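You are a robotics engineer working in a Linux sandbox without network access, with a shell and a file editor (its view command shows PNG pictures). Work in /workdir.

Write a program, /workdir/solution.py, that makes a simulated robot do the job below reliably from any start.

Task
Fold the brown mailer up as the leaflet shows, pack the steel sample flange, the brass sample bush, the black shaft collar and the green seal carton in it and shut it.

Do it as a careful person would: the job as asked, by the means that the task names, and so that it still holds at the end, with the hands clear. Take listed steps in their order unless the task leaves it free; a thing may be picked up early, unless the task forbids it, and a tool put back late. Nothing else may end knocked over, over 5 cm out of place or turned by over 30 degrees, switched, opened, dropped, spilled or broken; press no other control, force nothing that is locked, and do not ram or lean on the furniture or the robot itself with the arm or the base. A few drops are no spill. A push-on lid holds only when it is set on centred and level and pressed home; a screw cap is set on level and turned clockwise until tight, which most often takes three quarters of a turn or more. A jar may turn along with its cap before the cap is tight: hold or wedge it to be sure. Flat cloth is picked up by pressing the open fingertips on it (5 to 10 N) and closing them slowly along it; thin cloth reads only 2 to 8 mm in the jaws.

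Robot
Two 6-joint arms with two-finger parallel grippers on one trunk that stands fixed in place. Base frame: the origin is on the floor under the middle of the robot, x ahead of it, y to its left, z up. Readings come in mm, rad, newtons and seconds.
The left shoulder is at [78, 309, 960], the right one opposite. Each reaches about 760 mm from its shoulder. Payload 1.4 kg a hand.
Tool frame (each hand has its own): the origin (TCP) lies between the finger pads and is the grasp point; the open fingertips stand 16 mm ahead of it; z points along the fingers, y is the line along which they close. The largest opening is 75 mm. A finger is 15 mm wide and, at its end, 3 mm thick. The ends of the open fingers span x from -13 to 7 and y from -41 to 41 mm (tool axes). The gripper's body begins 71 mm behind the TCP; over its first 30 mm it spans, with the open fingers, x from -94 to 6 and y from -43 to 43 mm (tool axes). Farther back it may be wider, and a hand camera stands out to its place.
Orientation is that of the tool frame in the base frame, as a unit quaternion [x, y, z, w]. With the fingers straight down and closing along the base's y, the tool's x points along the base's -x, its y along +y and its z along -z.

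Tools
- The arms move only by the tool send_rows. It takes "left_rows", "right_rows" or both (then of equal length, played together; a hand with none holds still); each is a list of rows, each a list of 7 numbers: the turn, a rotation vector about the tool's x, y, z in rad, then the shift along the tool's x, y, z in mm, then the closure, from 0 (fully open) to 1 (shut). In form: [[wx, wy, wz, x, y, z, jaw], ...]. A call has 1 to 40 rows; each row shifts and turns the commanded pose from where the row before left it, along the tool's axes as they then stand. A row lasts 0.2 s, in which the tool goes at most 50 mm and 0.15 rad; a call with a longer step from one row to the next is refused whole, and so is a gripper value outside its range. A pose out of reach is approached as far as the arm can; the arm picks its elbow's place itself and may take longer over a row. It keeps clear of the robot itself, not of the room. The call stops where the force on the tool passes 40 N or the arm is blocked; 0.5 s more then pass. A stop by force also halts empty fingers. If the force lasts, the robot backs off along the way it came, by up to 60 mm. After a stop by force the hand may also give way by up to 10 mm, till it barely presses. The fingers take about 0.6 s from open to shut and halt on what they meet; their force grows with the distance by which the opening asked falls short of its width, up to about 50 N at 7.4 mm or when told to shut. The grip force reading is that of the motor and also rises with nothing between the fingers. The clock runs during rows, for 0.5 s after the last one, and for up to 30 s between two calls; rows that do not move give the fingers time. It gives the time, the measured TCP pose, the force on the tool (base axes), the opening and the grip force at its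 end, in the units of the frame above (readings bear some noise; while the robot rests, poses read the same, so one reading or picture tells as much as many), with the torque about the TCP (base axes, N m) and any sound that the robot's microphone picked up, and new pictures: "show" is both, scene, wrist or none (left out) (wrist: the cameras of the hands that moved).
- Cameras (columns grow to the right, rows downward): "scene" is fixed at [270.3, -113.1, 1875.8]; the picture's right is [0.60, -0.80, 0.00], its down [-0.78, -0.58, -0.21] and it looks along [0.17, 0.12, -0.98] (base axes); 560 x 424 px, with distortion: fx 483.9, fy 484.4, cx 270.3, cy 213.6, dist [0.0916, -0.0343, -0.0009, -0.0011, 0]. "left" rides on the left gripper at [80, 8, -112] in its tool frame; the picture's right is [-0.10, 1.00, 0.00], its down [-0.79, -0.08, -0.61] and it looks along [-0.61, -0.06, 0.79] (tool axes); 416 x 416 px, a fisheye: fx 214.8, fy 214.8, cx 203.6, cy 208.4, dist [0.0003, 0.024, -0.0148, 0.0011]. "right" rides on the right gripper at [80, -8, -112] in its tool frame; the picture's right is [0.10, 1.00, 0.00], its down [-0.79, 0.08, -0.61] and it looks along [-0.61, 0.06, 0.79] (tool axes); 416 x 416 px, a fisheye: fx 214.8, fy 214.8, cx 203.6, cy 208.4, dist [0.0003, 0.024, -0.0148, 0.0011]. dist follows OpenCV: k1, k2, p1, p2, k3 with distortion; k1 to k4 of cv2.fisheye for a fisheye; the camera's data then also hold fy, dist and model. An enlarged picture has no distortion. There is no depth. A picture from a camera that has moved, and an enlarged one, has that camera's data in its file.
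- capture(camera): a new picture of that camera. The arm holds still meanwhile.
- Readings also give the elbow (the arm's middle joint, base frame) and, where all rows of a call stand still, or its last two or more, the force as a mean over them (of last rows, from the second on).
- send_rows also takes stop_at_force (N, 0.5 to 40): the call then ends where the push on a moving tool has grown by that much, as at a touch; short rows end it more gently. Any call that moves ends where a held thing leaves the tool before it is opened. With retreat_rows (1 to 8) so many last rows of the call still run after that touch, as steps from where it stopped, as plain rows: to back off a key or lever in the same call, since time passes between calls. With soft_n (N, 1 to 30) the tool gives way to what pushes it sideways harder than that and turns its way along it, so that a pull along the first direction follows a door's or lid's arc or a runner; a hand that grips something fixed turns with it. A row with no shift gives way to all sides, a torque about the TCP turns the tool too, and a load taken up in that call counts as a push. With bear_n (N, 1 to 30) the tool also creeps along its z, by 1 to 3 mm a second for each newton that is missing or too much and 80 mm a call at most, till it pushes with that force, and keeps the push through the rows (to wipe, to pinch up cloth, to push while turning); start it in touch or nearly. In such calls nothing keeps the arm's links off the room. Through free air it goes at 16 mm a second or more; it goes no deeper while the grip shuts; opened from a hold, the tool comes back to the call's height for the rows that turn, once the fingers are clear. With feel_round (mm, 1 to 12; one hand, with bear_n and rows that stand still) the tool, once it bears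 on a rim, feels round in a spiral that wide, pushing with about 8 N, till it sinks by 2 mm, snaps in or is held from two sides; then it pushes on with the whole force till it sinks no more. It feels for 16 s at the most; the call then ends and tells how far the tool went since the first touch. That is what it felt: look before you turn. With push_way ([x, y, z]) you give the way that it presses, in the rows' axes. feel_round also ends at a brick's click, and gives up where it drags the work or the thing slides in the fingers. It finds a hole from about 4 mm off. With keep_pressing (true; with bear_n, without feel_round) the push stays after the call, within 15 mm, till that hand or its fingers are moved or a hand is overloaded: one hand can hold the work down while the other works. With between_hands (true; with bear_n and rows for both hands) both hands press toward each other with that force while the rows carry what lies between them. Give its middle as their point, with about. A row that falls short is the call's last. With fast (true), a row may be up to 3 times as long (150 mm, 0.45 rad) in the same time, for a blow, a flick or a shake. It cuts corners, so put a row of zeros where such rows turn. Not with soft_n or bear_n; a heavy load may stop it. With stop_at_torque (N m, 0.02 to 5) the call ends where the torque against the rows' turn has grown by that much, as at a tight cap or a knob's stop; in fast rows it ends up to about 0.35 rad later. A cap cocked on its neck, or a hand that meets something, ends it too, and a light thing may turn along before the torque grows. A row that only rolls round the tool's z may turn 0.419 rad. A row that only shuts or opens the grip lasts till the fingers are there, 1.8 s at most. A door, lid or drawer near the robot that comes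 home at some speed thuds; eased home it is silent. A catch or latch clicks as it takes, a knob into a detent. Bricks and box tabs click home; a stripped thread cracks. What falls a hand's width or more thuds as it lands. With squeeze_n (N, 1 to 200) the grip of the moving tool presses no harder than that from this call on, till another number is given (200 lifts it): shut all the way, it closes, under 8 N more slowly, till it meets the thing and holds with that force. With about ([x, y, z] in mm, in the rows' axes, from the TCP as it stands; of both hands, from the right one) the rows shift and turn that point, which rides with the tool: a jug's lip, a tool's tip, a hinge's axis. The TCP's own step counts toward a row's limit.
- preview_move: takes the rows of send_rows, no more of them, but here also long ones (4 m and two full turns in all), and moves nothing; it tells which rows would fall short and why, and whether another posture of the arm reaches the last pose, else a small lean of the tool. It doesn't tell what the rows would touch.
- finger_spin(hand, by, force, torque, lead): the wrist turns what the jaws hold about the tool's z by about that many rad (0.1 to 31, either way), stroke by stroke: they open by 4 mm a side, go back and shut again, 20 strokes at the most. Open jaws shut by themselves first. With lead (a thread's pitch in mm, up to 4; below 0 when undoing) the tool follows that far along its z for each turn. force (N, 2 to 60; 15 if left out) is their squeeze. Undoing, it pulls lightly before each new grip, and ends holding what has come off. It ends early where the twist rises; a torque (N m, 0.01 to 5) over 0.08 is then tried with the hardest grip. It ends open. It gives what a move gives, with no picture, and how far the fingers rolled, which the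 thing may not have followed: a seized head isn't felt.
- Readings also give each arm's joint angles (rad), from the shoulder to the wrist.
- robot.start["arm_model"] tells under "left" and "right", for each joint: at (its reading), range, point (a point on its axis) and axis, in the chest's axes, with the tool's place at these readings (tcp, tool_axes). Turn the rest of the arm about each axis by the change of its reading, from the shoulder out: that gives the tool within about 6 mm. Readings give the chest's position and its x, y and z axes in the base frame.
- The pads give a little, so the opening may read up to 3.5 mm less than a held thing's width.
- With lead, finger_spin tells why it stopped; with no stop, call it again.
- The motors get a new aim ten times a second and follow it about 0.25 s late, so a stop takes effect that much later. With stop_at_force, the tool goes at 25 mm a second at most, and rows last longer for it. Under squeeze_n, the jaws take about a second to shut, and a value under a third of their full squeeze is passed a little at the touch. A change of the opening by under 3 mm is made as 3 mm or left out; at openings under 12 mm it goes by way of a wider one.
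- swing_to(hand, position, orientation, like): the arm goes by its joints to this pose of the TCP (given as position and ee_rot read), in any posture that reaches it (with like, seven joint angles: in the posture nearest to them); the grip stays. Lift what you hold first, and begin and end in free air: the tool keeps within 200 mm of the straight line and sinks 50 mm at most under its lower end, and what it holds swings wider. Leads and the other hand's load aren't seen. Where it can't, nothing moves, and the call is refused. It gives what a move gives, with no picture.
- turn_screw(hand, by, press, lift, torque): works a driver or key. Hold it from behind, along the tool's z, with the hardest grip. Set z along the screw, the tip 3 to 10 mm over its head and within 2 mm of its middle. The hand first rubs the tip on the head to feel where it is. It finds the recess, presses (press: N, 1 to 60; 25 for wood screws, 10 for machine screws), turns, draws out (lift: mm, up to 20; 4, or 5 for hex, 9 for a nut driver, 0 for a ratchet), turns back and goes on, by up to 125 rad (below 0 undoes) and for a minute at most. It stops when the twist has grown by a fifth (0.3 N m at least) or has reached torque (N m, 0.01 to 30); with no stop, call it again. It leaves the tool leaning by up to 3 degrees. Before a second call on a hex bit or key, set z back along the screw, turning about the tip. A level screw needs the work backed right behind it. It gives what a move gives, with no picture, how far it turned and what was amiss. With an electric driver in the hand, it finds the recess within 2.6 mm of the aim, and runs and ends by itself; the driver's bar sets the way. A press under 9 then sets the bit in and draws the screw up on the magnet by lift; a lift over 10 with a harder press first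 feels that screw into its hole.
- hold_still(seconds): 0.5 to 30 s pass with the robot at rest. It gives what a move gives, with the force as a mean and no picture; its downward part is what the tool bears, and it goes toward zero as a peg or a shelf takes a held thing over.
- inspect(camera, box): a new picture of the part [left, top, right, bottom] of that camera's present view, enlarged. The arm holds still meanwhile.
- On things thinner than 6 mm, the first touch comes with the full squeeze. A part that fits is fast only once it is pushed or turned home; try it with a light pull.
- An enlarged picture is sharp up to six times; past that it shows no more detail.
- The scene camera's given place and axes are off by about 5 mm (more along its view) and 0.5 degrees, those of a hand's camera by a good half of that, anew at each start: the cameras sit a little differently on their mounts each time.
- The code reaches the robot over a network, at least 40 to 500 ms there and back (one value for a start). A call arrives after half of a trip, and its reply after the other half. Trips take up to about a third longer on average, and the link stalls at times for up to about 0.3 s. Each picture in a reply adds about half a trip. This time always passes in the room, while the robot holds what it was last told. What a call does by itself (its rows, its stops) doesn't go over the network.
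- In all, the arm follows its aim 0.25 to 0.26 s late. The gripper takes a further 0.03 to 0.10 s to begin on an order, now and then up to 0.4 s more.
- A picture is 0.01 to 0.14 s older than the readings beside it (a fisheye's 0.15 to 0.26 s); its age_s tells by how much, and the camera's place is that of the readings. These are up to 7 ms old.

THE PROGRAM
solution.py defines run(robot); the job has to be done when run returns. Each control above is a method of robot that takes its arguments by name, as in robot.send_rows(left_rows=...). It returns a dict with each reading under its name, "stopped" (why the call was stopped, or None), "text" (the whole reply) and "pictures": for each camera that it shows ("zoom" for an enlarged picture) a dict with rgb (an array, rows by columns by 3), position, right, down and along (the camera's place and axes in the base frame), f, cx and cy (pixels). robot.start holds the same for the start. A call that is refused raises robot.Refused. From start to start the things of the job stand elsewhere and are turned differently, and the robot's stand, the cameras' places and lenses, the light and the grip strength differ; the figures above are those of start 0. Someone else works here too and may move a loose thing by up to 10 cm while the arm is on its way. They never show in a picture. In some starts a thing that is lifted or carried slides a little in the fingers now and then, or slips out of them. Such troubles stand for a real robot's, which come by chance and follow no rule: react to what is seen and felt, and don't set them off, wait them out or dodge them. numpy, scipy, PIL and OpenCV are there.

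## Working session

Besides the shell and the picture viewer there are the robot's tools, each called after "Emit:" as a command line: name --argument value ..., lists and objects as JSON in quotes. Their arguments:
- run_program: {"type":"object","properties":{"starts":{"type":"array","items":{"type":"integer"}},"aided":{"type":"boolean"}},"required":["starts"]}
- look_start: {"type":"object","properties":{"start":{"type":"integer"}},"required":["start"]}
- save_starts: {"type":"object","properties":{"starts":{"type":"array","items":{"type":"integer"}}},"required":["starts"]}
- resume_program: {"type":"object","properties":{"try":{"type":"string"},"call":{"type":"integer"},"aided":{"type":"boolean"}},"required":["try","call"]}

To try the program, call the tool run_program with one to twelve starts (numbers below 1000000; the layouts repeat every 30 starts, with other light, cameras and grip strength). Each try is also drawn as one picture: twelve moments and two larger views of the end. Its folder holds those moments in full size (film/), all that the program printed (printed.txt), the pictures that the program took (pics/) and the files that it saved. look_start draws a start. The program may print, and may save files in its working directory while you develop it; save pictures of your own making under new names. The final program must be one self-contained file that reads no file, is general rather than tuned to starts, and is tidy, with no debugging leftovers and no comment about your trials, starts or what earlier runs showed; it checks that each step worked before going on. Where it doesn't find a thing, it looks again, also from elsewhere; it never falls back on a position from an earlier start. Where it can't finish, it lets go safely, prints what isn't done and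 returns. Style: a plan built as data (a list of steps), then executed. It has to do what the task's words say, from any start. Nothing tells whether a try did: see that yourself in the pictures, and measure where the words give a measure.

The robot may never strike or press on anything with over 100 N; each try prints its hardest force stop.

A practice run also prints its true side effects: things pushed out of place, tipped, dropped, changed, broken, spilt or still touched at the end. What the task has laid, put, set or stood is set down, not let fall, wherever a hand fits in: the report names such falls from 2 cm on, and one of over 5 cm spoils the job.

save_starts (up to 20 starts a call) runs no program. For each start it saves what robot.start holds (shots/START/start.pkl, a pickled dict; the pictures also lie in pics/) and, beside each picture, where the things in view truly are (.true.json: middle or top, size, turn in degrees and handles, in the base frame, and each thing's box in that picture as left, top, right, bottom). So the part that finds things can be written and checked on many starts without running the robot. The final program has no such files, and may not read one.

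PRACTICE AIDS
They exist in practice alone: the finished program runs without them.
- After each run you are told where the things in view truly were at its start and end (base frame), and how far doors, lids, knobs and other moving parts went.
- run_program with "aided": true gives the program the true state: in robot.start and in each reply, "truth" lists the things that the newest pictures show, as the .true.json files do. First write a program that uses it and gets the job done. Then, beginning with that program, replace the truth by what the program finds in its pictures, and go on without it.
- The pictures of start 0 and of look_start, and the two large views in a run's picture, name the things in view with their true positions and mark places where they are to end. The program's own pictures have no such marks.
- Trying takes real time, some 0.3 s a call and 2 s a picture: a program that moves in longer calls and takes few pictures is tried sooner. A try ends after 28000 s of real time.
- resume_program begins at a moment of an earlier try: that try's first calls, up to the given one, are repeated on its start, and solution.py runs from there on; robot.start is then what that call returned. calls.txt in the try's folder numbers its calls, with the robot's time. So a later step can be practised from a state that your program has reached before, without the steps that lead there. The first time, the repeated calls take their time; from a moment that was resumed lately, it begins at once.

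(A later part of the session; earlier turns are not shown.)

```bash
cd /workdir; cat src/f_pack.py src/g_shut.py src/h_plan.py
```

```text
# ---------------------------------------------------------------- the samples

# The hand that takes a sample, its place in the mailer, and the lean with which the hand fits between wall and lid.
Slot = namedtuple('Slot', 'side u v lean')
SLOTS = {FLANGE: Slot(-1, -38, -15, 25), BUSH: Slot(-1, -23, 29, 49), COLLAR: Slot(1, 28, 28, 49), CARTON: Slot(1, 22, -15, 25)}
PAD, ANY_LEAN, CARTON_WIDTH = vec(0, 0, 11), (10, 20, 30, 40, 47), 38
Grip = namedtuple('Grip', 'bearing lean width')


def leaning(bearing, lean):
    """Tool axes with the camera at that bearing, and the fingers leaning away from it."""
    return rot(Z, bearing) @ rot(Y, lean) @ axes(-Z, X)


def lookouts(s):
    return [aside(s)] + [Aim(vec(x, -s * y, TABLE + 235), WORLD.hand(lean, 0, 180), 75) for x, y, lean in (
        (480, 230, 40), (340, 300, 12), (470, 480, 35), (470, 90, 40))]


def find_sample(job, name):
    """Looks for a sample from one place after another, and notes its neighbour too."""
    s = SLOTS[name].side
    for aim in lookouts(s):
        job.swing({s: aim})
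        found = find_samples(job.hands.picture(s))
        job.samples.update({n: place for n, (place, _) in found.items() if SLOTS[n].side == s and n not in job.packed})
        if name in found:
            return
    raise Trouble('the %s is not found' % name)


def room_round(job, name, q, width):
    """How far the open hand stays, in that posture, from the other samples, the mailer, the robot and the leaflet."""
    arm, half = job.arm[SLOTS[name].side], min(41, width / 2 + 17)
    hand = vec([(x, side * y, z) for side in (1, -1) for x, y, z in (
        (6, half, 16), (-6, half, 16), (-23, half + 3, -5), (8, half + 3, -10), (-42, 44, -26), (-92, 44, -50),
        (-92, 44, -95), (12, 44, -55), (92, 20, -100), (-44, 40, -190))])
    p, R, _ = arm.true(q)
    wrist = p + R @ (-44, 0, -166)
    motor = wrist + 120 * unit(arm.nominal(q)[2][4] + arm.flaws[6:9] - wrist)
    points = np.vstack([p + hand @ R.T, motor])
    gaps = [points[:, 0].min() - 195, max(620, p[0] + 45) - (points[:, 0] - .2 * (points[:, 2] - TABLE)).max()]
    for other, place in job.samples.items():
        if other != name and other not in job.packed:
            u, v, z = place.local(points).T
            gaps.append(np.maximum(np.hypot(u, v) - SAMPLES[other].radius, z - 22).min())
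    if job.folds.get('back', 0) > 45:
        gaps.append((np.abs(job.box.local(points)) - (135, 60, 215)).max(1).min())
    return min(gaps)


def choose_grip(job, name, to_pack):
    """The grip with which the hand best reaches a sample, or None. For packing it must also suit the sample's slot."""
    s, place, sample = SLOTS[name].side, job.samples[name], SAMPLES[name]
    arm, p, options = job.arm[s], place.point(0, 0, sample.grip_height), []
    for lean in [SLOTS[name].lean] if to_pack else ANY_LEAN:
        for turn in range(90, 450, 15 if name != CARTON else 180 if to_pack else 90):
            width = CARTON_WIDTH if name == CARTON and turn % 180 == 0 else sample.grip_width
            R, swing = leaning(place.yaw + turn, lean), s * wrap(place.yaw + turn - 180)
            if -85 < swing < 140:
                q, miss, tilt = map(vec, zip(*[arm.solve(p + Z * up, R, PAD) for up in (0, 80)]))
                slack, room = arm.slack(q), room_round(job, name, q[0], width)
                if (miss + tilt).max() < 1 and slack > .14 and room > 0:
                    merit = min(room, 20) + 30 * min(slack, .4) - abs(swing - 15) / 20 - abs(lean - 25) / 10 + width / 2
                    options.append((merit, Grip(180 + s * swing, lean, width)))
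    return max(options)[1] if options else None


def lower(job, s, p, above, short=8, **options):
    """Takes the pads down to p by way of p + above, making good the miss that is read there."""
    arm = job.arm[s]
    job.go({s: Aim(p + above, at=PAD)}, 15, hold=1, **options)
    job.go({s: Aim(p + .8 * np.clip(arm.aim.p - arm.place(), -8, 8), at=PAD)}, 9, hold=1, **options)
    if arm.place()[2] > p[2] + short:
        job.go({s: Aim(p + above + Z * 55, at=PAD)}, **options)
        raise Trouble('something is under the hand')
    if arm.place()[2] > p[2] + 6:
        job.go({s: Aim(arm.place(), at=PAD)}, **options)


def is_held(job, name):
    return abs(job.arm[SLOTS[name].side].opening + 1 - job.grip.width) < 5


def check_grip(job, name):
    job.holds[SLOTS[name].side] = name if is_held(job, name) else None
    if not is_held(job, name):
        raise Trouble('the %s is not in the fingers' % name)


def grasp(job, name, p):
    """Comes down on a sample and grips it. The flange is first centred, then gripped with the tips on its foot."""
    s, raised = SLOTS[name].side, 6 * (name == FLANGE)
    lower(job, s, p + Z * raised, Z * (26 - raised))
    if raised:
        job.go({s: Aim(opening=0, at=PAD)}, hold=4, squeeze_n=12)
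        check_grip(job, name)
        job.go({s: Aim(opening=job.grip.width + 5, at=PAD)}, hold=2, squeeze_n=200)
        job.go({s: Aim(job.arm[s].aim.p - Z * (raised + 2), force=-Z * 3, at=PAD)}, 4, hold=1)
    job.go({s: Aim(opening=0, force=job.arm[s].aim.force, at=PAD)}, hold=6, squeeze_n=14 if name == CARTON else 30)
    check_grip(job, name)
    job.go({s: Aim(job.arm[s].aim.p + Z * 35, at=PAD)}, 15, carrying=True)


def pick(job, name, to_pack):
    """Takes a sample from the table, after a last look from just above it."""
    s, height = SLOTS[name].side, SAMPLES[name].grip_height
    for _ in range(4):
        grip, place = choose_grip(job, name, to_pack), job.samples[name]
        if grip is None:
            raise Trouble('the %s cannot be reached' % name)
        job.swing({s: Aim(place.point(0, 0, height + 75), leaning(grip.bearing, grip.lean), min(75, grip.width + 26), at=PAD)})
        found = find_samples(job.hands.picture(s))
        if name not in found:
            find_sample(job, name)
            continue
        seen = job.samples[name] = found[name][0]
        turn = wrap(2 * (seen.yaw - place.yaw)) / 2 * (name == CARTON)
        if norm(seen.o - place.o) < 15 and abs(turn) < 12:
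            job.go({s: Aim(seen.point(0, 0, 60), leaning(grip.bearing + turn, grip.lean), at=PAD)})
            job.grip = grip
            return grasp(job, name, seen.point(0, 0, height))
    raise Trouble('the %s does not keep its place' % name)


def set_down(job, name, p, above=Z * 26, short=12):
    """Stands the held sample there and opens just enough to leave it."""
    s = SLOTS[name].side
    check_grip(job, name)
    lower(job, s, p + Z * (SAMPLES[name].grip_height - 1.5), above, short, carrying=True)
    check_grip(job, name)
    job.go({s: Aim(opening=job.grip.width + 8, at=PAD)}, hold=2, squeeze_n=200)
    job.holds[s] = None


def put_aside(job, name):
    """Puts the held sample where it is out of the way and easy to reach."""
    s = SLOTS[name].side
    aim, crosswise = job.arm[s].aim, name == CARTON and job.grip.width == CARTON_WIDTH
    R = leaning(180 + s * (50 if crosswise else 25), job.grip.lean)
    others = [place.o for other, place in job.samples.items() if other != name and other not in job.packed]
    spot = max((vec(x, -s * 460, TABLE) for x in (475, 388, 560)),
               key=lambda p: min([85] + [norm(p - o) for o in others]) - 9 * job.arm[s].solve(p + Z * 48, R, PAD)[2])
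    job.go({s: Aim(vec(*spot[:2], max(aim.p[2], TABLE + 48)), R, at=PAD)}, 25, carrying=True)
    set_down(job, name, spot)
    job.go({s: Aim(job.arm[s].aim.p + Z * 70, at=PAD)})
    job.samples[name] = Frame(spot, s * 50 if crosswise else 90 + s * 25)


def set_aside(job, name):
    pick(job, name, False)
    put_aside(job, name)


def clear_side(job, s):
    """Moves this side's samples out of reach of the blank and of the hands that will fold it."""
    names = [name for name in SAMPLES if SLOTS[name].side == s]
    outline = job.box.point(np.vstack([edges[0] for edges in EDGES.values()]))
    clear = max(350, (-s * outline[:, 1]).max() + 15)
    job.swing({-s: aside(-s)}, hold=0)
    for name in names:
        find_sample(job, name)
    for name in sorted(names, key=lambda n: choose_grip(job, n, False) is None):
        if -s * job.samples[name].o[1] < clear + SAMPLES[name].radius:
            set_aside(job, name)


def pack(job, name):
    """Takes a sample over the side wall and stands it in its place, coming from in front of the lid."""
    s, u, v, lean = SLOTS[name]
    job.free_hands()
    job.look({'lid': job.folds['lid']})
    job.swing({-s: view(-s, y=s * 90)}, hold=0)
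    find_sample(job, name)
    if (np.abs(job.box.local(job.samples[name].o)[:2]) < (85, 50)).all():
        return job.packed.add(name)
    if choose_grip(job, name, True) is None:
        set_aside(job, name)
    pick(job, name, True)
    box, R, slant = job.box, leaning(job.box.yaw - 90, lean), job.box.way(0, -lean / 5, 25)
    job.go({s: [Aim(box.point(s * 200, -10, 52), R, at=PAD), Aim(box.point(s * 165, -10, 92), at=PAD),
                Aim(box.point(u, v - lean / 2.5, 92), at=PAD)]}, 25, hold=1, carrying=True)
    job.look({'lid': job.folds['lid']})
    set_down(job, name, job.box.point(u, v, 3), slant, 24)
    job.packed.add(name)
    p = job.arm[s].aim.p
    job.go({s: [Aim(p + slant, at=PAD), Aim(p + 2 * slant + Z * 40, at=PAD)]}, 15)
    job.go({s: Aim(box.point(s * 110, -20, 150), at=PAD)})
    job.stand_back(s)

# ---------------------------------------------------------------- wings, flap and lid

def crease_wing(job, s):
    """Takes a wing in the fingers and turns it about its crease."""
    name = SIDE[s] + ' wing'

    def grip(wing, lid, back=0., **aim):
        return astride(job.box, name, (s * 114, 166), {**job.folds, name: wing, 'lid': lid}, 50, back, **aim)
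    wing, lid = job.folds.get(name, 0), job.folds['lid']
    job.swing({s: grip(wing, lid, 70, opening=45)})
    job.go({s: grip(wing, lid)}, 20)
    pinch(job, s, 'wing')
    job.go({s: [grip(a, -3) for a in np.linspace(wing + 10, 95, 8)]}, 10, hold=2)
    job.go({s: [grip(a, 0) for a in (75, 55)]}, 10)
    job.let_go(s)
    job.stand_back(s)
    job.look({name: 48, 'lid': 0})
    job.need(name, 30)


def fold_wing(job, s):
    """Pushes a wing round with one finger and pinches it to the lid, so that it springs back to square."""
    name = SIDE[s] + ' wing'
    hold_front(job, -s)
    if job.folds.get(name, 0) < 30:
        crease_wing(job, s)
    box, begin = job.box, job.folds[name]
    R = box.hand(-s * 62, 0, 90 - s * 90)

    def spot(a, opening, off=0., push=0.):
        p, turned = on_panel(name, (s * 112, 146, -np.interp(a, (0, 90, 150), (4, 2, 0)) - off), {**job.folds, name: a})
        way = box.way(turned[:, 2])
        return Aim(box.point(p), R, opening, way * push, finger(R, -box.way(Y), opening)), way
    near = spot(begin, 60, 12)[0]
    job.swing({s: Aim(near.p + box.way(s * 65, 5, 35), R, 60, at=near.at)})
    job.go({s: near}, 20)
    job.sweep(s, [(*spot(a, 60), min(2.4 * (a - begin), crease_moment(90, a)) / 28)
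                  for a in np.linspace(begin + 8, 135, 10)], 2, brace=.5)
    job.go({s: [spot(138, 32, push=4)[0], spot(152, 18, push=2)[0], spot(165, 8)[0]], -s: job.brace(-s, Z)}, 4, hold=5)
    job.go({s: [spot(150, 25)[0], spot(130, 45)[0], spot(110, 60)[0], spot(90, 60, 5)[0], spot(88, 60, 60)[0]]}, 12)
    job.stand_back(s)
    job.look({name: 90, 'lid': job.folds['lid']})
    job.need(name, 84)
    job.folds[name] = 94


def flap_grip(box, lid, flap, back=0., **aim):
    return astride(box, 'flap', (50, 239), {'back': 89, 'lid': lid, 'flap': flap}, 45, back, **aim)


def fold_flap(job):
    """Takes the flap in the fingers and creases it, but no more than need be: its spring is to hold the lid shut."""
    job.free_hands()
    job.look({'lid': job.folds['lid']})
    box, lid, flap = job.box, job.folds['lid'], job.folds['flap']
    job.swing({1: flap_grip(box, lid, flap, 60, opening=45), -1: view(-1, y=60)})
    job.go({1: flap_grip(box, lid, flap)}, 15)
    pinch(job, 1, 'flap')
    job.go({1: [flap_grip(box, -a / 10, a, force=-Z * 4) for a in np.linspace(flap, 80, 7)[1:]]}, 8, hold=3)
    job.go({1: [flap_grip(box, -2, 60), flap_grip(box, 0, 40)]}, 8)
    job.let_go(1)
    job.stand_back(1)
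    job.look({'flap': 38, 'lid': 0})
    job.need('flap', 26)


def lid_press(job, lid, push=0., off=0.):
    """The shut left hand on the lid, near its crease."""
    p, R = on_panel('lid', (-45, 150, -3 - off), {'back': 90, 'lid': lid})
    return Aim(job.box.point(p), job.box.hand(32, -18, 180), 0, job.box.way(R[:, 2]) * push)


def flap_push(job, lid, flap, press=None, off=0.):
    """The shut right hand bends the flap and steers the lid by it, while the left may press on the lid."""
    p, R = on_panel('flap', (0, 247, -2.5 - off), {'back': 90, 'lid': lid, 'flap': flap})
    push = np.clip(4.3 * (flap - job.folds['flap']), 0, crease_moment(155, flap)) / 38
    spring = crease_moment(164, lid) * np.clip((lid - job.folds['lid']) / (13 + .7 * abs(job.folds['lid'])), 0, 1)
    drag = np.clip((spring - 40 * (press or 0) - push * (38 + 100 * cosd(flap))) / (100 * sind(flap)), -.7 * push, .7 * push)
    hand = job.box.hand(-20, np.interp(lid + flap, (60, 170), (10, 30)), 0)
    return Push(Aim(job.box.point(p), hand, 0, job.box.way(R[:, 1]) * drag), job.box.way(R[:, 2]), push,
                None if press is None else lid_press(job, lid, press))


def shut_lid(job):
    """The right hand steers the flap in behind the front wall; the left bears against it and presses the lid home."""
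    job.free_hands()
    job.look({'lid': job.folds['lid'], 'flap': job.folds['flap']})
    box, lid, flap = job.box, job.folds['lid'], job.folds['flap']
    job.swing({1: flap_push(job, lid, flap, off=35).aim, -1: Aim(box.point(-150, 30, 150), box.hand(32, -10, 180), 0)})
    job.go({1: flap_push(job, lid, flap, off=8).aim}, 15)
    job.sweep(1, [flap_push(job, *angles) for angles in np.linspace((lid + 6, flap + 4), (36, 70), 6)], 3, 8, settle=0)
    job.go({-1: lid_press(job, 36, off=22)}, 20)
    job.go({-1: lid_press(job, 36, off=2)}, 6)
    job.sweep(1, [flap_push(job, *stage) for stage in (
        (40, 81, 3), (44, 91, 6), (48, 100, 8), (50, 106, 9), (51, 110, 9), (52, 110, 9), (56, 110, 9), (60, 110, 9),
        (65, 108, 9))], 1, 4, settle=0)
    p = job.arm[1].place()
    job.go({-1: lid_press(job, 70, 9), 1: [Aim(p), Aim(p + box.way(0, -12, 6))]}, 6)
    job.go({1: Aim(p + box.way(90, -20, 70), box.hand(-25, 10, 0))}, 15)
    job.go({-1: [lid_press(job, a, n) for a, n in ((77, 11), (84, 13), (91, 16))]}, 4, hold=10)
    job.go({-1: [Aim(job.arm[-1].place(), force=-Z * 2), lid_press(job, 88, off=40)]}, 8)
    job.stand_back(1, -1)
    job.look({'lid': 88, 'flap': 90})
    job.need('lid', 80)


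# ---------------------------------------------------------------- the plan

# After a failure the creases named are measured anew, and the plan is taken up so many steps back.
Step = namedtuple('Step', 'what do details creases back', defaults=[(), (), 0])
ATTEMPTS = 4


def of_side(s, *parts):
    return [SIDE[s] + ' ' + part for part in parts]


PLAN = [
    Step('find the mailer', find_mailer),
    Step('calibrate the right hand', calibrate, [1], back=1),
    Step('calibrate the left hand', calibrate, [-1], back=2),
    Step('clear the right of the table', clear_side, [1]),
    Step('clear the left of the table', clear_side, [-1]),
    Step('bring the blank to the work place', place_blank),
    Step('fold the front wall up', fold_front, [], ['front']),
    Step('fold the back wall up', fold_back, [], ['front', 'back', 'lid'], back=1),
    Step('turn the mailer', turn_mailer, [], ['front', 'back']),
    Step('fold the right ears in', fold_ears, [1], ['back']),
    Step('fold the left ears in', fold_ears, [-1], ['back']),
    Step('raise the left side', raise_side, [-1], ['back', 'left outer']),
    Step('raise the right side', raise_side, [1], ['back', 'right outer']),
    Step('roll and lock the right side', roll_side, [1], ['back'] + of_side(1, 'outer', 'top', 'inner')),
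    Step('roll and lock the left side', roll_side, [-1], of_side(-1, 'outer', 'top', 'inner')),
    *[Step('pack the ' + name, pack, [name]) for name in SAMPLES],
    Step('fold the left wing in', fold_wing, [-1], ['lid', 'left wing']),
    Step('fold the right wing in', fold_wing, [1], ['lid', 'right wing']),
    Step('fold the flap', fold_flap, [], ['lid', 'flap']),
    Step('shut the lid', shut_lid, [], ['lid', 'flap']),
]


def recover(job, step):
    """Puts down what is carried, lets go of the mailer and sees how it stands."""
    for s, name in job.holds.items():
        if name in SAMPLES and is_held(job, name):
            put_aside(job, name)
    job.free_hands()
    if step.creases:
        job.look({name: job.folds.get(name, 0) for name in step.creases})


def attempt(job, what, do, *details):
    try:
        do(job, *details)
        return True
    except (Trouble, job.robot.Refused) as trouble:
        print('Could not %s: %s.' % (what, trouble))
        return False


def carry_out(job, i=0):
    failures = [0] * len(PLAN)
    while i < len(PLAN):
        step = PLAN[i]
        if attempt(job, step.what, step.do, *step.details):
            i += 1
            continue
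        failures[i] += 1
        if not any(attempt(job, 'stand clear', recover, step) for _ in range(2)) or failures[i] == ATTEMPTS:
            return print('Not done: %s.' % '; '.join(step.what for step in PLAN[i:]))
        i -= step.back
    print('The mailer is folded, packed and shut.')


def run(robot):
    carry_out(Job(robot))
```

```bash
cd /workdir; cat src/b_vision.py; cat dev/hooks.py; cat dev/u1.py dev/u2.py dev/log.sh
```

```text
# ---------------------------------------------------------------- seeing

def project(cam, points):
    d = vec(points) - cam['position']
    x, y, z = d @ cam['right'], d @ cam['down'], d @ cam['along']
    if cam.get('model') == 'fisheye':
        r = np.hypot(x, y) + 1e-9
        t = np.minimum(np.arctan2(r, z), 1.6)
        gain = t * np.polyval([*cam['dist'][::-1], 1], t * t) / r
        x, y = x * gain, y * gain
    else:
        x, y = x / np.maximum(z, 1), y / np.maximum(z, 1)
        if cam.get('model') == 'radial':
            k1, k2, p1, p2, _ = cam['dist']
            r2 = np.minimum(x * x + y * y, 2)
            gain = 1 + k1 * r2 + k2 * r2 * r2
            x, y = x * gain + 2 * p1 * x * y + p2 * (r2 + 2 * x * x), y * gain + p1 * (r2 + 2 * y * y) + 2 * p2 * x * y
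    return np.stack([x * cam['f'] + cam['cx'], y * cam.get('fy', cam['f']) + cam['cy']], -1)


def moved_camera(cam, shift, R):
    turned = {k: R @ cam[k] for k in ('right', 'down', 'along', 'axes') if k in cam}
    return {**cam, **turned, 'position': cam['position'] + shift}


def with_colours(picture):
    """The picture, rid of its colour cast, with maps of what is card (+1) and what is table (-1)."""
    rgb = cv2.GaussianBlur(picture['rgb'].astype(np.float32), (0, 0), .7) + 6
    warmth = np.log(rgb[..., 0] / rgb[..., 2])
    brown = (warmth > .15) & (warmth < .8) & (rgb[..., 0] > 110)
    if brown.sum() > 1500:
        rgb[..., 2] *= np.exp(np.clip(np.median(warmth[brown]) - .42, -.25, .25))
        warmth = np.log(rgb[..., 0] / rgb[..., 2])
    card = (warmth > .2) & (rgb[..., 0] > 45)
    table = (warmth < -.3) & (rgb[..., 2] > 60) | (warmth < .02) & (rgb[..., 2] > 115)
    cam = {k: vec(v) if k in ('position', 'right', 'down', 'along') else v for k, v in picture.items()}
    return {**cam, 'smooth': rgb, 'warmth': warmth, 'red less blue': rgb[..., 0] - rgb[..., 2],
            'sign': card.astype(np.float32) - table}


def edge_samples(outline):
    """A ring of points round a panel, and points with tangents along its plain edges."""
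    ring, points, tangents = [], [], []
    for a, b in zip(outline, np.roll(outline, -1, 0)):
        n = max(1, int(norm(b - a) / 5))
        ring += [a + (b - a) * t for t in np.arange(5) / 5]
        points += [a + (b - a) * (i + .5) / n for i in range(n)]
        tangents += [unit(b - a)] * n
    ring, points, tangents = [np.c_[x, np.zeros(len(x))] for x in (ring, points, tangents)]
    u, v = np.abs(points[:, 0]), points[:, 1]
    notch, tab = (u < 14) & (v < -108), (u > 212) & (np.abs(v) < 13)
    return ring, points[~notch & ~tab], tangents[~notch & ~tab]


EDGES = {name: edge_samples(panel.outline) for name, panel in PANELS.items()}


def card_mask(cam, box, folds, scale=1):
    """The pixels that the mailer covers."""
    mask = np.zeros(np.multiply(cam['rgb'].shape[:2], scale), np.uint8)
    for name, (R, t) in folded(folds).items():
        faces = [project(cam, box.point((EDGES[name][0] + z * Z) @ R.T + t)) for z in (0, 3)]
        a, b = [np.round(((np.clip(f, -3000, 3000) + .5) * scale - .5) * 8).astype(np.int32) for f in faces]
        for polygon in (a, b, *np.stack([a, np.roll(a, 1, 0), np.roll(b, 1, 0), b], 1)):
            cv2.fillPoly(mask, [polygon], 1, shift=3)
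    return mask


def agreement(cam, box, folds):
    """Brown less blue pixels under the mailer: greatest where the model is right."""
    return float(cam['sign'][card_mask(cam, box, folds) > 0].sum())


def silhouette(cam, box, folds):
    """Panel, point of the blank, pixel and outward normal along the mailer's outline in the picture."""
    mask, rows = card_mask(cam, box, folds, 3), []
    for name, (R, t) in folded(folds).items():
        for z in (0, 3):
            points = EDGES[name][1] + z * Z
            pixel = project(cam, box.point(points @ R.T + t))
            along = project(cam, box.point((points + EDGES[name][2]) @ R.T + t)) - pixel
            normal = along[:, ::-1] * (1, -1) / (np.linalg.norm(along, axis=1, keepdims=True) + 1e-9)
            rows += [(np.full(len(points), name, 'U16'), points, pixel, s * normal) for s in (1, -1)]
    names, points, pixel, normal = [np.concatenate(x) for x in zip(*rows)]

    def covered(d):
        return map_coordinates(mask, ((pixel + normal * d + .5) * 3 - .5).T[::-1], order=0, cval=2)
    keep = (covered(.7) == 0) & (covered(3) == 0) & (covered(-.7) == 1)
    return names[keep], points[keep], pixel[keep], normal[keep]


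def find_edges(cam, pixel, normal, reach):
    """How far along each normal the nearest step from card to table lies; infinite where there is none."""
    t = np.arange(-reach - 3, reach + 3.1, .5)
    where = (pixel[:, None] + normal[:, None] * t[:, None]).transpose(2, 0, 1)[::-1]
    sign, level = [map_coordinates(cam[k], where, order=1) for k in ('sign', 'red less blue')]
    middle = (level[:, :-11] + level[:, 11:]) / 2
    a, b = level[:, 5:-6] - middle, level[:, 6:-5] - middle
    step = (sign[:, :-11] > .5) & (sign[:, 11:] < -.5) & (a > 0) & (b <= 0)
    s = np.where(step, t[5:-6] + .5 * a / np.maximum(a - b, 1e-6), np.inf)
    return s[np.arange(len(s)), np.abs(s).argmin(1)]


Fit = namedtuple('Fit', 'cams box folds change cover edges')


def fit_outline(cams, box, folds, box_spread, fold_spread, cam_spread, reaches):
    """Adjusts the mailer's place, its creases and the cameras, each within its spread, to the outline seen."""
    names = list(fold_spread)
    first = 3 + len(names)
    loads = [1 + cam.get('load', 0) / 8 for cam in cams]
    spread = np.r_[box_spread[0], box_spread, list(fold_spread.values()), np.outer(loads, np.repeat(cam_spread, 3)).ravel()]
    x = np.zeros(len(spread))

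    def model(x):
        views = [moved_camera(c, e[:3], turn_by(np.radians(e[3:]))) for c, e in zip(cams, x[first:].reshape(-1, 6))]
        bent = {n: folds.get(n, 0) + d for n, d in zip(names, x[3:])}
        return views, Frame(box.o[:2] + x[:2], box.yaw + x[2]), {**folds, **bent}

    def misses(x):
        views, place, bent = model(x)
        placed, out = folded(bent), []
        for cam, (groups, points, goal, normal) in zip(views, seen):
            where = np.zeros_like(points)
            for name, group in groups.items():
                where[group] = points[group] @ placed[name][0].T + placed[name][1]
            out.append(((project(cam, place.point(where)) - goal) * normal).sum(1))
        return np.concatenate(out)

    for reach in reaches:
        views, place, bent = model(x)
        seen = []
        for cam in views:
            panel, points, pixel, normal = silhouette(cam, place, bent)
            s = find_edges(cam, pixel, normal, reach)
            ok = np.isfinite(s)
            seen.append(({n: panel[ok] == n for n in set(panel[ok])}, points[ok],
                         pixel[ok] + normal[ok] * s[ok, None], normal[ok]))
        miss = misses(x)
        slope = np.stack([(misses(x + .05 * e) - miss) / .05 for e in np.eye(len(x))], 1)
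        d = np.zeros(len(x))
        for _ in range(6):
            weight = .25 / ((reach / 5) ** 2 + (miss + slope @ d) ** 2)
            info = slope.T @ (slope * weight[:, None]) + np.diag(spread ** -2.)
            d = -np.linalg.solve(info, slope.T @ (weight * miss) + x / spread ** 2)
        x += d
    return Fit(*model(x), x, np.linalg.inv(info), int((np.abs(misses(x)) < 1).sum()))


def fit_mailer(cams, box, folds, doubtful, slip):
    """Fits the mailer's place and creases, first searching widely for the angles of the doubtful ones."""
    spread = {name: 12 if name in doubtful else 4 for name in folds}
    fit = fit_outline(cams, box, folds, (slip, slip / 3), spread, (1, .2), (slip + 6, slip, 5))
    box, folds = fit.box, fit.folds
    for name in doubtful:
        angles = folds[name] + np.arange(-100, 61, 10)
        folds[name] = max(angles[angles > -15], key=lambda a: sum(
            agreement(cam, box, {**folds, name: a}) for cam in fit.cams) - 2 * abs(a - folds[name]))
    return fit_outline(cams, box, folds, (5, 2), spread, (1, .2), (9, 5, 3, 3))


def aimed_at_blank(cam, box):
    """The camera turned so that the flat blank falls roughly where the picture has it."""
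    mask = card_mask(cam, box, {}).astype(np.float32)
    pattern = 2 * mask - cv2.dilate(mask, np.ones((15, 15)))
    score = cv2.matchTemplate(np.pad(cam['sign'], 45), pattern, cv2.TM_CCORR)
    dx, dy = np.subtract(cv2.minMaxLoc(score)[3], 45) / cam['f']
    return moved_camera(cam, 0, turn_by(cam['right'] * dy - cam['down'] * dx))


def find_blank(cams):
    """Searches the whole table for the flat blank."""
    cell = 4
    xs, ys = np.meshgrid(np.arange(-40, 920, cell), np.arange(-560, 560, cell))
    ground = np.stack([xs, ys, np.full(xs.shape, TABLE + 3)], -1)
    plan = sum(cv2.remap(c['sign'], project(c, ground).astype(np.float32), None, cv2.INTER_LINEAR) for c in cams)
    best = (-np.inf,)
    for yaw in range(-180, 180, 4):
        mask = np.zeros((141, 141), np.float32)
        for panel in PANELS.values():
            cv2.fillPoly(mask, [np.round(panel.outline @ rot(Z, yaw)[:2, :2].T / cell + 70).astype(np.int32)], 1)
        score = cv2.matchTemplate(plan, 2 * mask - cv2.dilate(mask, np.ones((11, 11))), cv2.TM_CCORR)
        _, top, _, (i, j) = cv2.minMaxLoc(score)
        best = max(best, (top, xs[j + 70, i + 70], ys[j + 70, i + 70], yaw))
    return Frame(best[1:3], best[3])


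def better_place(cams, box, folds):
    """A place within 14 cm where the mailer, so folded, would cover clearly more brown and less blue; or None."""
    points = np.vstack([(.85 * EDGES[name][0][::2] + .15 * EDGES[name][0].mean(0)) @ R.T + t
                        for name, (R, t) in folded(folds).items()])
    shifts = vec([(x, y, 0) for x in range(-140, 141, 10) for y in range(-140, 141, 10)])
    options = []
    for turn in range(-32, 33, 8):
        where = Frame(box.o, box.yaw + turn).point(points) + shifts[:, None]
        score = np.mean([cv2.remap(c['sign'], project(c, where).astype(np.float32), None, cv2.INTER_NEAREST)
                         for c in cams], (0, 2))
        options += [Frame(box.o + shifts[i], box.yaw + turn) for i in score.argsort()[-4:]]
    covered = [sum(agreement(cam, place, folds) for cam in cams) for place in options + [box]]
    return options[int(np.argmax(covered[:-1]))] if max(covered) > 1.1 * covered[-1] + 100 else None


def ring(radius, z):
    return [(radius * cosd(a), radius * sind(a), z) for a in range(0, 360, 15)]


FLANGE, BUSH, COLLAR, CARTON = 'steel sample flange', 'brass sample bush', 'black shaft collar', 'green seal carton'
Sample = namedtuple('Sample', 'radius grip_width grip_height shape')
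SAMPLES = {FLANGE: Sample(24, 30, 13, vec(ring(24, 5) + ring(14, 19))),
           BUSH: Sample(17, 34, 13.5, vec(ring(17, 0) + ring(17, 20))),
           COLLAR: Sample(20, 40, 12.5, vec(ring(20, 0) + ring(20, 18))),
           CARTON: Sample(32, 56, 13, vec([(u, v, z) for u in (-28, 28) for v in (-19, 19) for z in (0, 19)]))}


def ground_point(cam, pixel, z):
    """The point at height z that a pixel shows."""
    p = vec(*cam['position'][:2], z) + cam['along'] * (1, 1, 0) * 100
    for _ in range(12):
        here = project(cam, p)
        step = np.linalg.lstsq((project(cam, p + np.eye(3)[:2]) - here).T, pixel - here, rcond=None)[0]
        p[:2] += step * min(1, 150 / (norm(step) + 1e-9))
    return p


def name_by_colour(colours, table):
    hue = np.log(colours[:, [0, 2]] / colours[:, [1]])
    if np.mean((hue[:, 0] < -.25) & (hue[:, 1] < -.18)) > .1:
        return CARTON
    if np.mean((hue[:, 0] > -.05) & (hue[:, 1] < -.55)) > .25:
        return BUSH
    return COLLAR if np.percentile(colours[:, 1], 75) < .7 * table[1] else FLANGE


def rim_of(points):
    """Evenly spread points round the convex hull of some pixels, with their outward normals."""
    hull = cv2.convexHull(points.astype(np.float32))[:, 0]
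    side = np.roll(hull, -1, 0) - hull
    length = np.linalg.norm(side, axis=1) + 1e-9
    along = (np.arange(48) + .5) / 48 * length.sum()
    i = np.searchsorted(np.cumsum(length), along)
    way = side[i] / length[i, None]
    return hull[i] + way * (along - np.cumsum(length)[i] + length[i])[:, None], way[:, ::-1] * (1, -1)


def fit_sample(cam, name, place, blob):
    """Slides a sample's shape onto a blob, then onto the edges. Gives its place and the share of its rim that fits."""
    x = vec(*place.o[:2], place.yaw)

    def pixels(x):
        return project(cam, Frame(x[:2], x[2]).point(SAMPLES[name].shape))
    for reach in (24, 15, 9, 6, 3, 2, 2):
        rim, normal = rim_of(pixels(x))
        extent = (pixels(x) @ normal.T).max(0)
        miss, seen = extent - (blob @ normal.T).max(0), True
        if reach < 6:
            t = np.arange(-reach - 1, reach + 1.1, .25)
            where = (rim[:, None] + normal[:, None] * t[:, None]).transpose(2, 0, 1)[::-1]
            colour = np.stack([map_coordinates(cam['smooth'][..., k], where, order=1) for k in range(3)], -1)
            odd = np.minimum(np.linalg.norm(colour - colour[:, -1:], axis=2), 110)
            step = odd[:, :-8] - odd[:, 8:]
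            miss, seen = -t[4:-4][step.argmax(1)], step.max(1) > 14
        slope = np.stack([((pixels(x + .3 * e) @ normal.T).max(0) - extent) / .3 for e in np.eye(3)], 1)
        slope = np.c_[slope, np.ones(len(slope))]
        d = np.zeros(4)
        for _ in range(5):
            weight = seen / (1 + ((miss + slope @ d) / (reach / 3)) ** 2)
            d = -np.linalg.solve(slope.T @ (slope * weight[:, None]) + np.diag([.02, .02, .002, 5]), slope.T @ (weight * miss))
        x += np.clip(d[:3], -25, 25) * (1, 1, name == CARTON)
    return Frame(x[:2], wrap(2 * x[2]) / 2), float(np.mean(seen & (np.abs(miss + slope @ d) < 1.2)))


def find_samples(cam):
    """The samples that a hand's picture shows, by name: place, and share of the rim that fits."""
    rgb, card, found = cam['smooth'], cam['sign'] > 0, {}
    ahead = rgb[:190][cam['sign'][:190] < 0]
    if len(ahead) < 500:
        return found
    table = np.median(ahead, 0)
    blue = (np.ptp(np.log(rgb / table), axis=2) < .2) & (rgb[..., 2] > .5 * table[2])
    weight = cv2.blur(blue.astype(np.float32), (61, 61))[..., None] + 1e-3
    shade = np.log(rgb * weight / (cv2.blur(rgb * blue[..., None], (61, 61)) + 1e-3 * table))
    other = (np.ptp(shade, axis=2) > .22) | (shade[..., 2] < -.6) | (shade[..., 0] > .3)
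    if card.sum() > 5000:
        hue = np.log(rgb[..., [0, 2]] / rgb[..., [1]])
        other &= np.linalg.norm(hue - np.median(hue[card], 0), axis=2) > .17
    disc = cv2.getStructuringElement(cv2.MORPH_ELLIPSE, (5, 5))
    solid = cv2.morphologyEx(other.astype(np.uint8), cv2.MORPH_OPEN, disc)
    for contour in cv2.findContours(solid, cv2.RETR_LIST, cv2.CHAIN_APPROX_NONE)[0]:
        if not 40 < -cv2.contourArea(contour, True) < 9000:
            continue
        inside = cv2.fillConvexPoly(np.zeros_like(solid), cv2.convexHull(contour), 1)
        around = cv2.dilate(inside, np.ones((9, 9))) > cv2.dilate(inside, np.ones((3, 3)))
        centre = ground_point(cam, (contour[:, 0].min(0) + contour[:, 0].max(0)) / 2, TABLE + 10)
        in_range = 240 < centre[0] < 850 and abs(centre[1]) < 620 and norm(centre - cam['position']) < 480
        if not in_range or np.mean((~other | card)[around]) < .6:
            continue
        name = name_by_colour(rgb[inside > 0], table)
        for yaw in range(0, 180, 45) if name == CARTON else (0,):
            place, fits = fit_sample(cam, name, Frame(centre, yaw), contour[:, 0])
            if fits > found.get(name, (None, .66))[1]:
                found[name] = place, fits
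    return found

# ---- dev hooks
import pickle,glob,time as _time,traceback
np.set_printoptions(precision=1,suppress=True,linewidth=200)
DRY=globals().get('DRY',False)
def say(*a): print(*a) if DRY else print(*a,file=open('log.txt','a'))
def n3(v): return ','.join('%.0f'%x for x in v)
AB={'front':'fw','back':'bw','lid':'lid','flap':'fl'};TN={'front wall':'front','back wall':'back','lid':'lid','tuck flap':'flap'}
for _s in('left','right'):
    for _k,_v,_a in(('front ear','front ear','fe'),('back ear','back ear','be'),('outer wall','outer','o'),('wall top','top','t'),('inner wall','inner','i'),('lid wing','wing','w')): TN[_s+' '+_k]=_s+' '+_v;AB[_s+' '+_v]=_s[0]+_a
class D: job=None;ang={};shown={};box=None;t=0;calls=0;things={};states={};looks=[];step=0;W0=None
def note_truth(r):
    D.t=r.get('time',D.t)
    for x in r.get('truth') or []:
        if 'now' in x: D.ang[TN[x['name'][13:]]]=x['now']
        elif x['name']=='brown mailer': D.box=(*x['centre'][:2],x['yaw'],x['tilt'])
        elif x['name'] in SAMPLES: D.things[x['name']]=x
def changes():
    o=''
    for k,v in D.ang.items():
        if abs(v-D.shown.get(k,0))>=2.5: o+=' %s=%.0f'%(AB[k],v);D.shown[k]=v
    if D.box and norm(vec(D.box)-D.shown.get('box',0))>=2: o+=' @'+n3(D.box);D.shown['box']=vec(D.box)
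    for k,x in D.things.items():
        c=vec(x['centre']);b=D.box and Frame(D.box[:2],D.box[2]).local(c)
        if k in D.job.packed and norm(c-D.shown.get(k,c))<40: D.shown[k]=c;continue
        if norm(c-D.shown.get(k,c))>=1.5: o+=' [%s %s%s]'%(k.split()[-1],'in '+n3(b) if D.box and abs(b[0])<110 and abs(b[1])<70 else n3(c-Z*TABLE),' tilt %d'%x['tilt'] if x.get('tilt') else '')
        if k not in D.shown or norm(c-D.shown[k])>=1.5: D.shown[k]=c
    return o
class Spy:
    def __init__(s,robot): s.r=robot;s.start=robot.start;s.Refused=robot.Refused
    def __getattr__(s,k):
        def f(**kw):
            r=getattr(s.r,k)(**kw);D.calls+=1;note_truth(r)
            ex=[l for l in r.get('text','').split('\n') if not l.startswith(('time','left','right','chest','stops so far','picture','scene')) and l]
            if ex and k!='capture' and k!='inspect': say('   !!',' / '.join(ex)[:110])
            return r
        return f
_send=Hands.send
def send(self,poses,hold,**kw):
    try: _send(self,poses,hold,**kw)
    finally:
        if not DRY:
            B=D.job.box or WORLD;o='c%d'%D.calls
            for s in poses:
                a=self.arm[s];p=a.place();e=p-a.aim.p
                if p[2]<TABLE+150 or norm(e)>5: o+=' %s %s e%s F%s%s'%(a.name[0].upper(),n3(B.local(p)),n3(e@B.R),n3(a.force@B.R),' op%.0f'%a.opening if 1<a.opening<74 else '')
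            c=changes()
            if c or ' ' in o: say(o+c)
Hands.send=send
_look=Job.look
def look(self,doubtful={},*a,**k):
    before=(self.box.o,self.box.yaw,dict(self.folds))
    cams=_look(self,doubtful,*a,**k)
    D.looks.append((D.calls,[{k:v for k,v in c.items() if k not in('smooth','warmth','red less blue','sign')} for c in cams],before,doubtful,dict(D.ang),D.box,(self.box.o,self.box.yaw,dict(self.folds))));pickle.dump(D.looks,open('looks.pkl','wb'))
    o='   look c%d'%D.calls
    if D.box and D.W0:
        T=Frame(D.W0.point(D.box[0],D.box[1],0),D.box[2]+D.W0.yaw);o+=' err %s,%.1f'%(n3(T.local(self.box.o)[:2]),wrap(self.box.yaw-T.yaw))
    say(o,*['%s %.0f(%s)'%(AB[k],v,'%.0f'%D.ang[k] if k in D.ang else '?') for k,v in self.folds.items() if k in doubtful or abs(v-D.ang.get(k,v))>7])
    return cams
if not DRY: Job.look=look
_learn=Arm.learn
def learn(self,s): m=_learn(self,s);say('   learn',self.flaws,m);return m
Arm.learn=learn
def freeze(job):
    arms={s:{k:(v.__dict__ if k=='aim' else v) for k,v in a.__dict__.items()} for s,a in job.arm.items()};fr=lambda f:f and (f.o,f.yaw)
    rest={k:v for k,v in job.__dict__.items() if k not in('robot','hands','arm','go','swing','box','samples')}
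    rest['grip']=rest.get('grip') and tuple(rest['grip'])
    return pickle.dumps((arms,fr(job.box),{k:fr(v) for k,v in job.samples.items()},rest,D.ang,D.calls,D.step,fr(D.W0),D.things,D.box))
def thaw(robot,prev):
    def dist(S):
        k=min(S,key=lambda k:abs(k-robot.start['time']));A=pickle.loads(S[k])[0]
        return abs(k-robot.start['time'])+sum(norm(A[s]['reading'][0]-robot.start[n+'_position'])+norm(A[s]['q']-vec(robot.start[n+'_joint angles'])[A[s]['joints']])*100 for s,n in SIDE.items())
    S=min((pickle.load(open(f,'rb')) for p in prev.split() for f in glob.glob('/workdir/runs/%s*/states.pkl'%p)),key=dist);t=min(S,key=lambda k:abs(k-robot.start['time']));D.states={k:v for k,v in S.items() if k<=t}
    arms,box,samples,rest,D.ang,D.calls,D.step,W0,D.things,D.box=pickle.loads(S[t]);fr=lambda f:f and Frame(f[0],f[1],f[0][2]);D.W0=fr(W0)
    job=Job.__new__(Job);job.robot=robot;h=job.hands=Hands.__new__(Hands);h.robot=robot;h.heard='';h.arm={}
    for s,d in arms.items():
        a=h.arm[s]=Arm.__new__(Arm);a.steady=np.zeros(3);a.__dict__.update(d);a.aim=Aim();a.aim.__dict__.update(d['aim'])
    job.arm,job.go,job.swing=h.arm,h.go,h.swing;job.box=fr(box);job.packed=set();job.samples={k:fr(v) for k,v in samples.items()};job.__dict__.update(rest);job.grip=rest.get('grip') and Grip(*rest['grip'])
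    say('resumed at',t,robot.start['time'],'step',D.step);return job
def mark(job,what=''):
    try: D.states[D.t]=freeze(job)
    except Exception as e: say('freeze failed',repr(e))
    if not DRY: pickle.dump(D.states,open('states.pkl','wb'))
    say('== c%d t%.0f %s'%(D.calls,D.t,what))
def begin(robot,prev=None):
    robot=Spy(robot);note_truth(robot.start);D.job=thaw(robot,prev) if prev else Job(robot);return D.job
_attempt=attempt
def attempt(job,what,do,*details):
    names=[s.what for s in PLAN]
    if what in names:
        D.step=names.index(what)
        if D.step>=D.last: mark(job,'%d stop'%D.step);raise Enough()
    mark(job,'%d %s'%(D.step,what))
    def logged(job,*a):
        try: do(job,*a)
        except Exception as e: say('TROUBLE',repr(e)[:200]);D.troubles+=(1 if D.step>4 and not 15<=D.step<=18 else .3);raise
    ok=_attempt(job,what,logged,*details)
    if D.troubles>D.most: mark(job,'enough');raise Enough()
    if what==names[0] and D.box: R=rot(Z,job.box.yaw-D.box[2]);D.W0=Frame(job.box.o-R@vec(*D.box[:2],0),job.box.yaw-D.box[2],0)
    return ok
class Enough(Exception): pass
def steps(job,last=99,most=5):
    D.last,D.most,D.troubles=last,most,0
    try: carry_out(job,D.step);mark(job,'end')
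    except Enough: pass
def zoom(job,half=150,at=(0,0,50)):
    cam=with_colours(job.robot.start['pictures']['scene']) if 'scene' in job.robot.start.get('pictures',{}) else None
    if cam is None:
        if not hasattr(D,'scene'): D.scene=with_colours(job.robot.capture(camera='scene')['pictures']['scene'])
        cam=D.scene
    c=project(cam,job.box.point(*at));h=half*.45;job.robot.inspect(camera='scene',box=[int(c[0]-h),int(c[1]-h),int(c[0]+h),int(c[1]+h)])
def film(job,*cams,**kw):
    inner=Hands.send
    def send(self,*a,**k):
        inner(self,*a,**k)
        if DRY: return
        for c in cams: zoom(job,**kw) if c=='zoom' else job.robot.capture(camera=c)
    Hands.send=send
    return lambda:setattr(Hands,'send',inner)
def run(robot):
    steps(begin(robot),most=1.95)
def run(robot):
    steps(begin(robot,'057'),most=1)
#!/bin/sh
d=$(ls -dt /workdir/runs/*${1}* | head -1); echo $d; cat $d/log.txt | tail -n ${2:-200}
```

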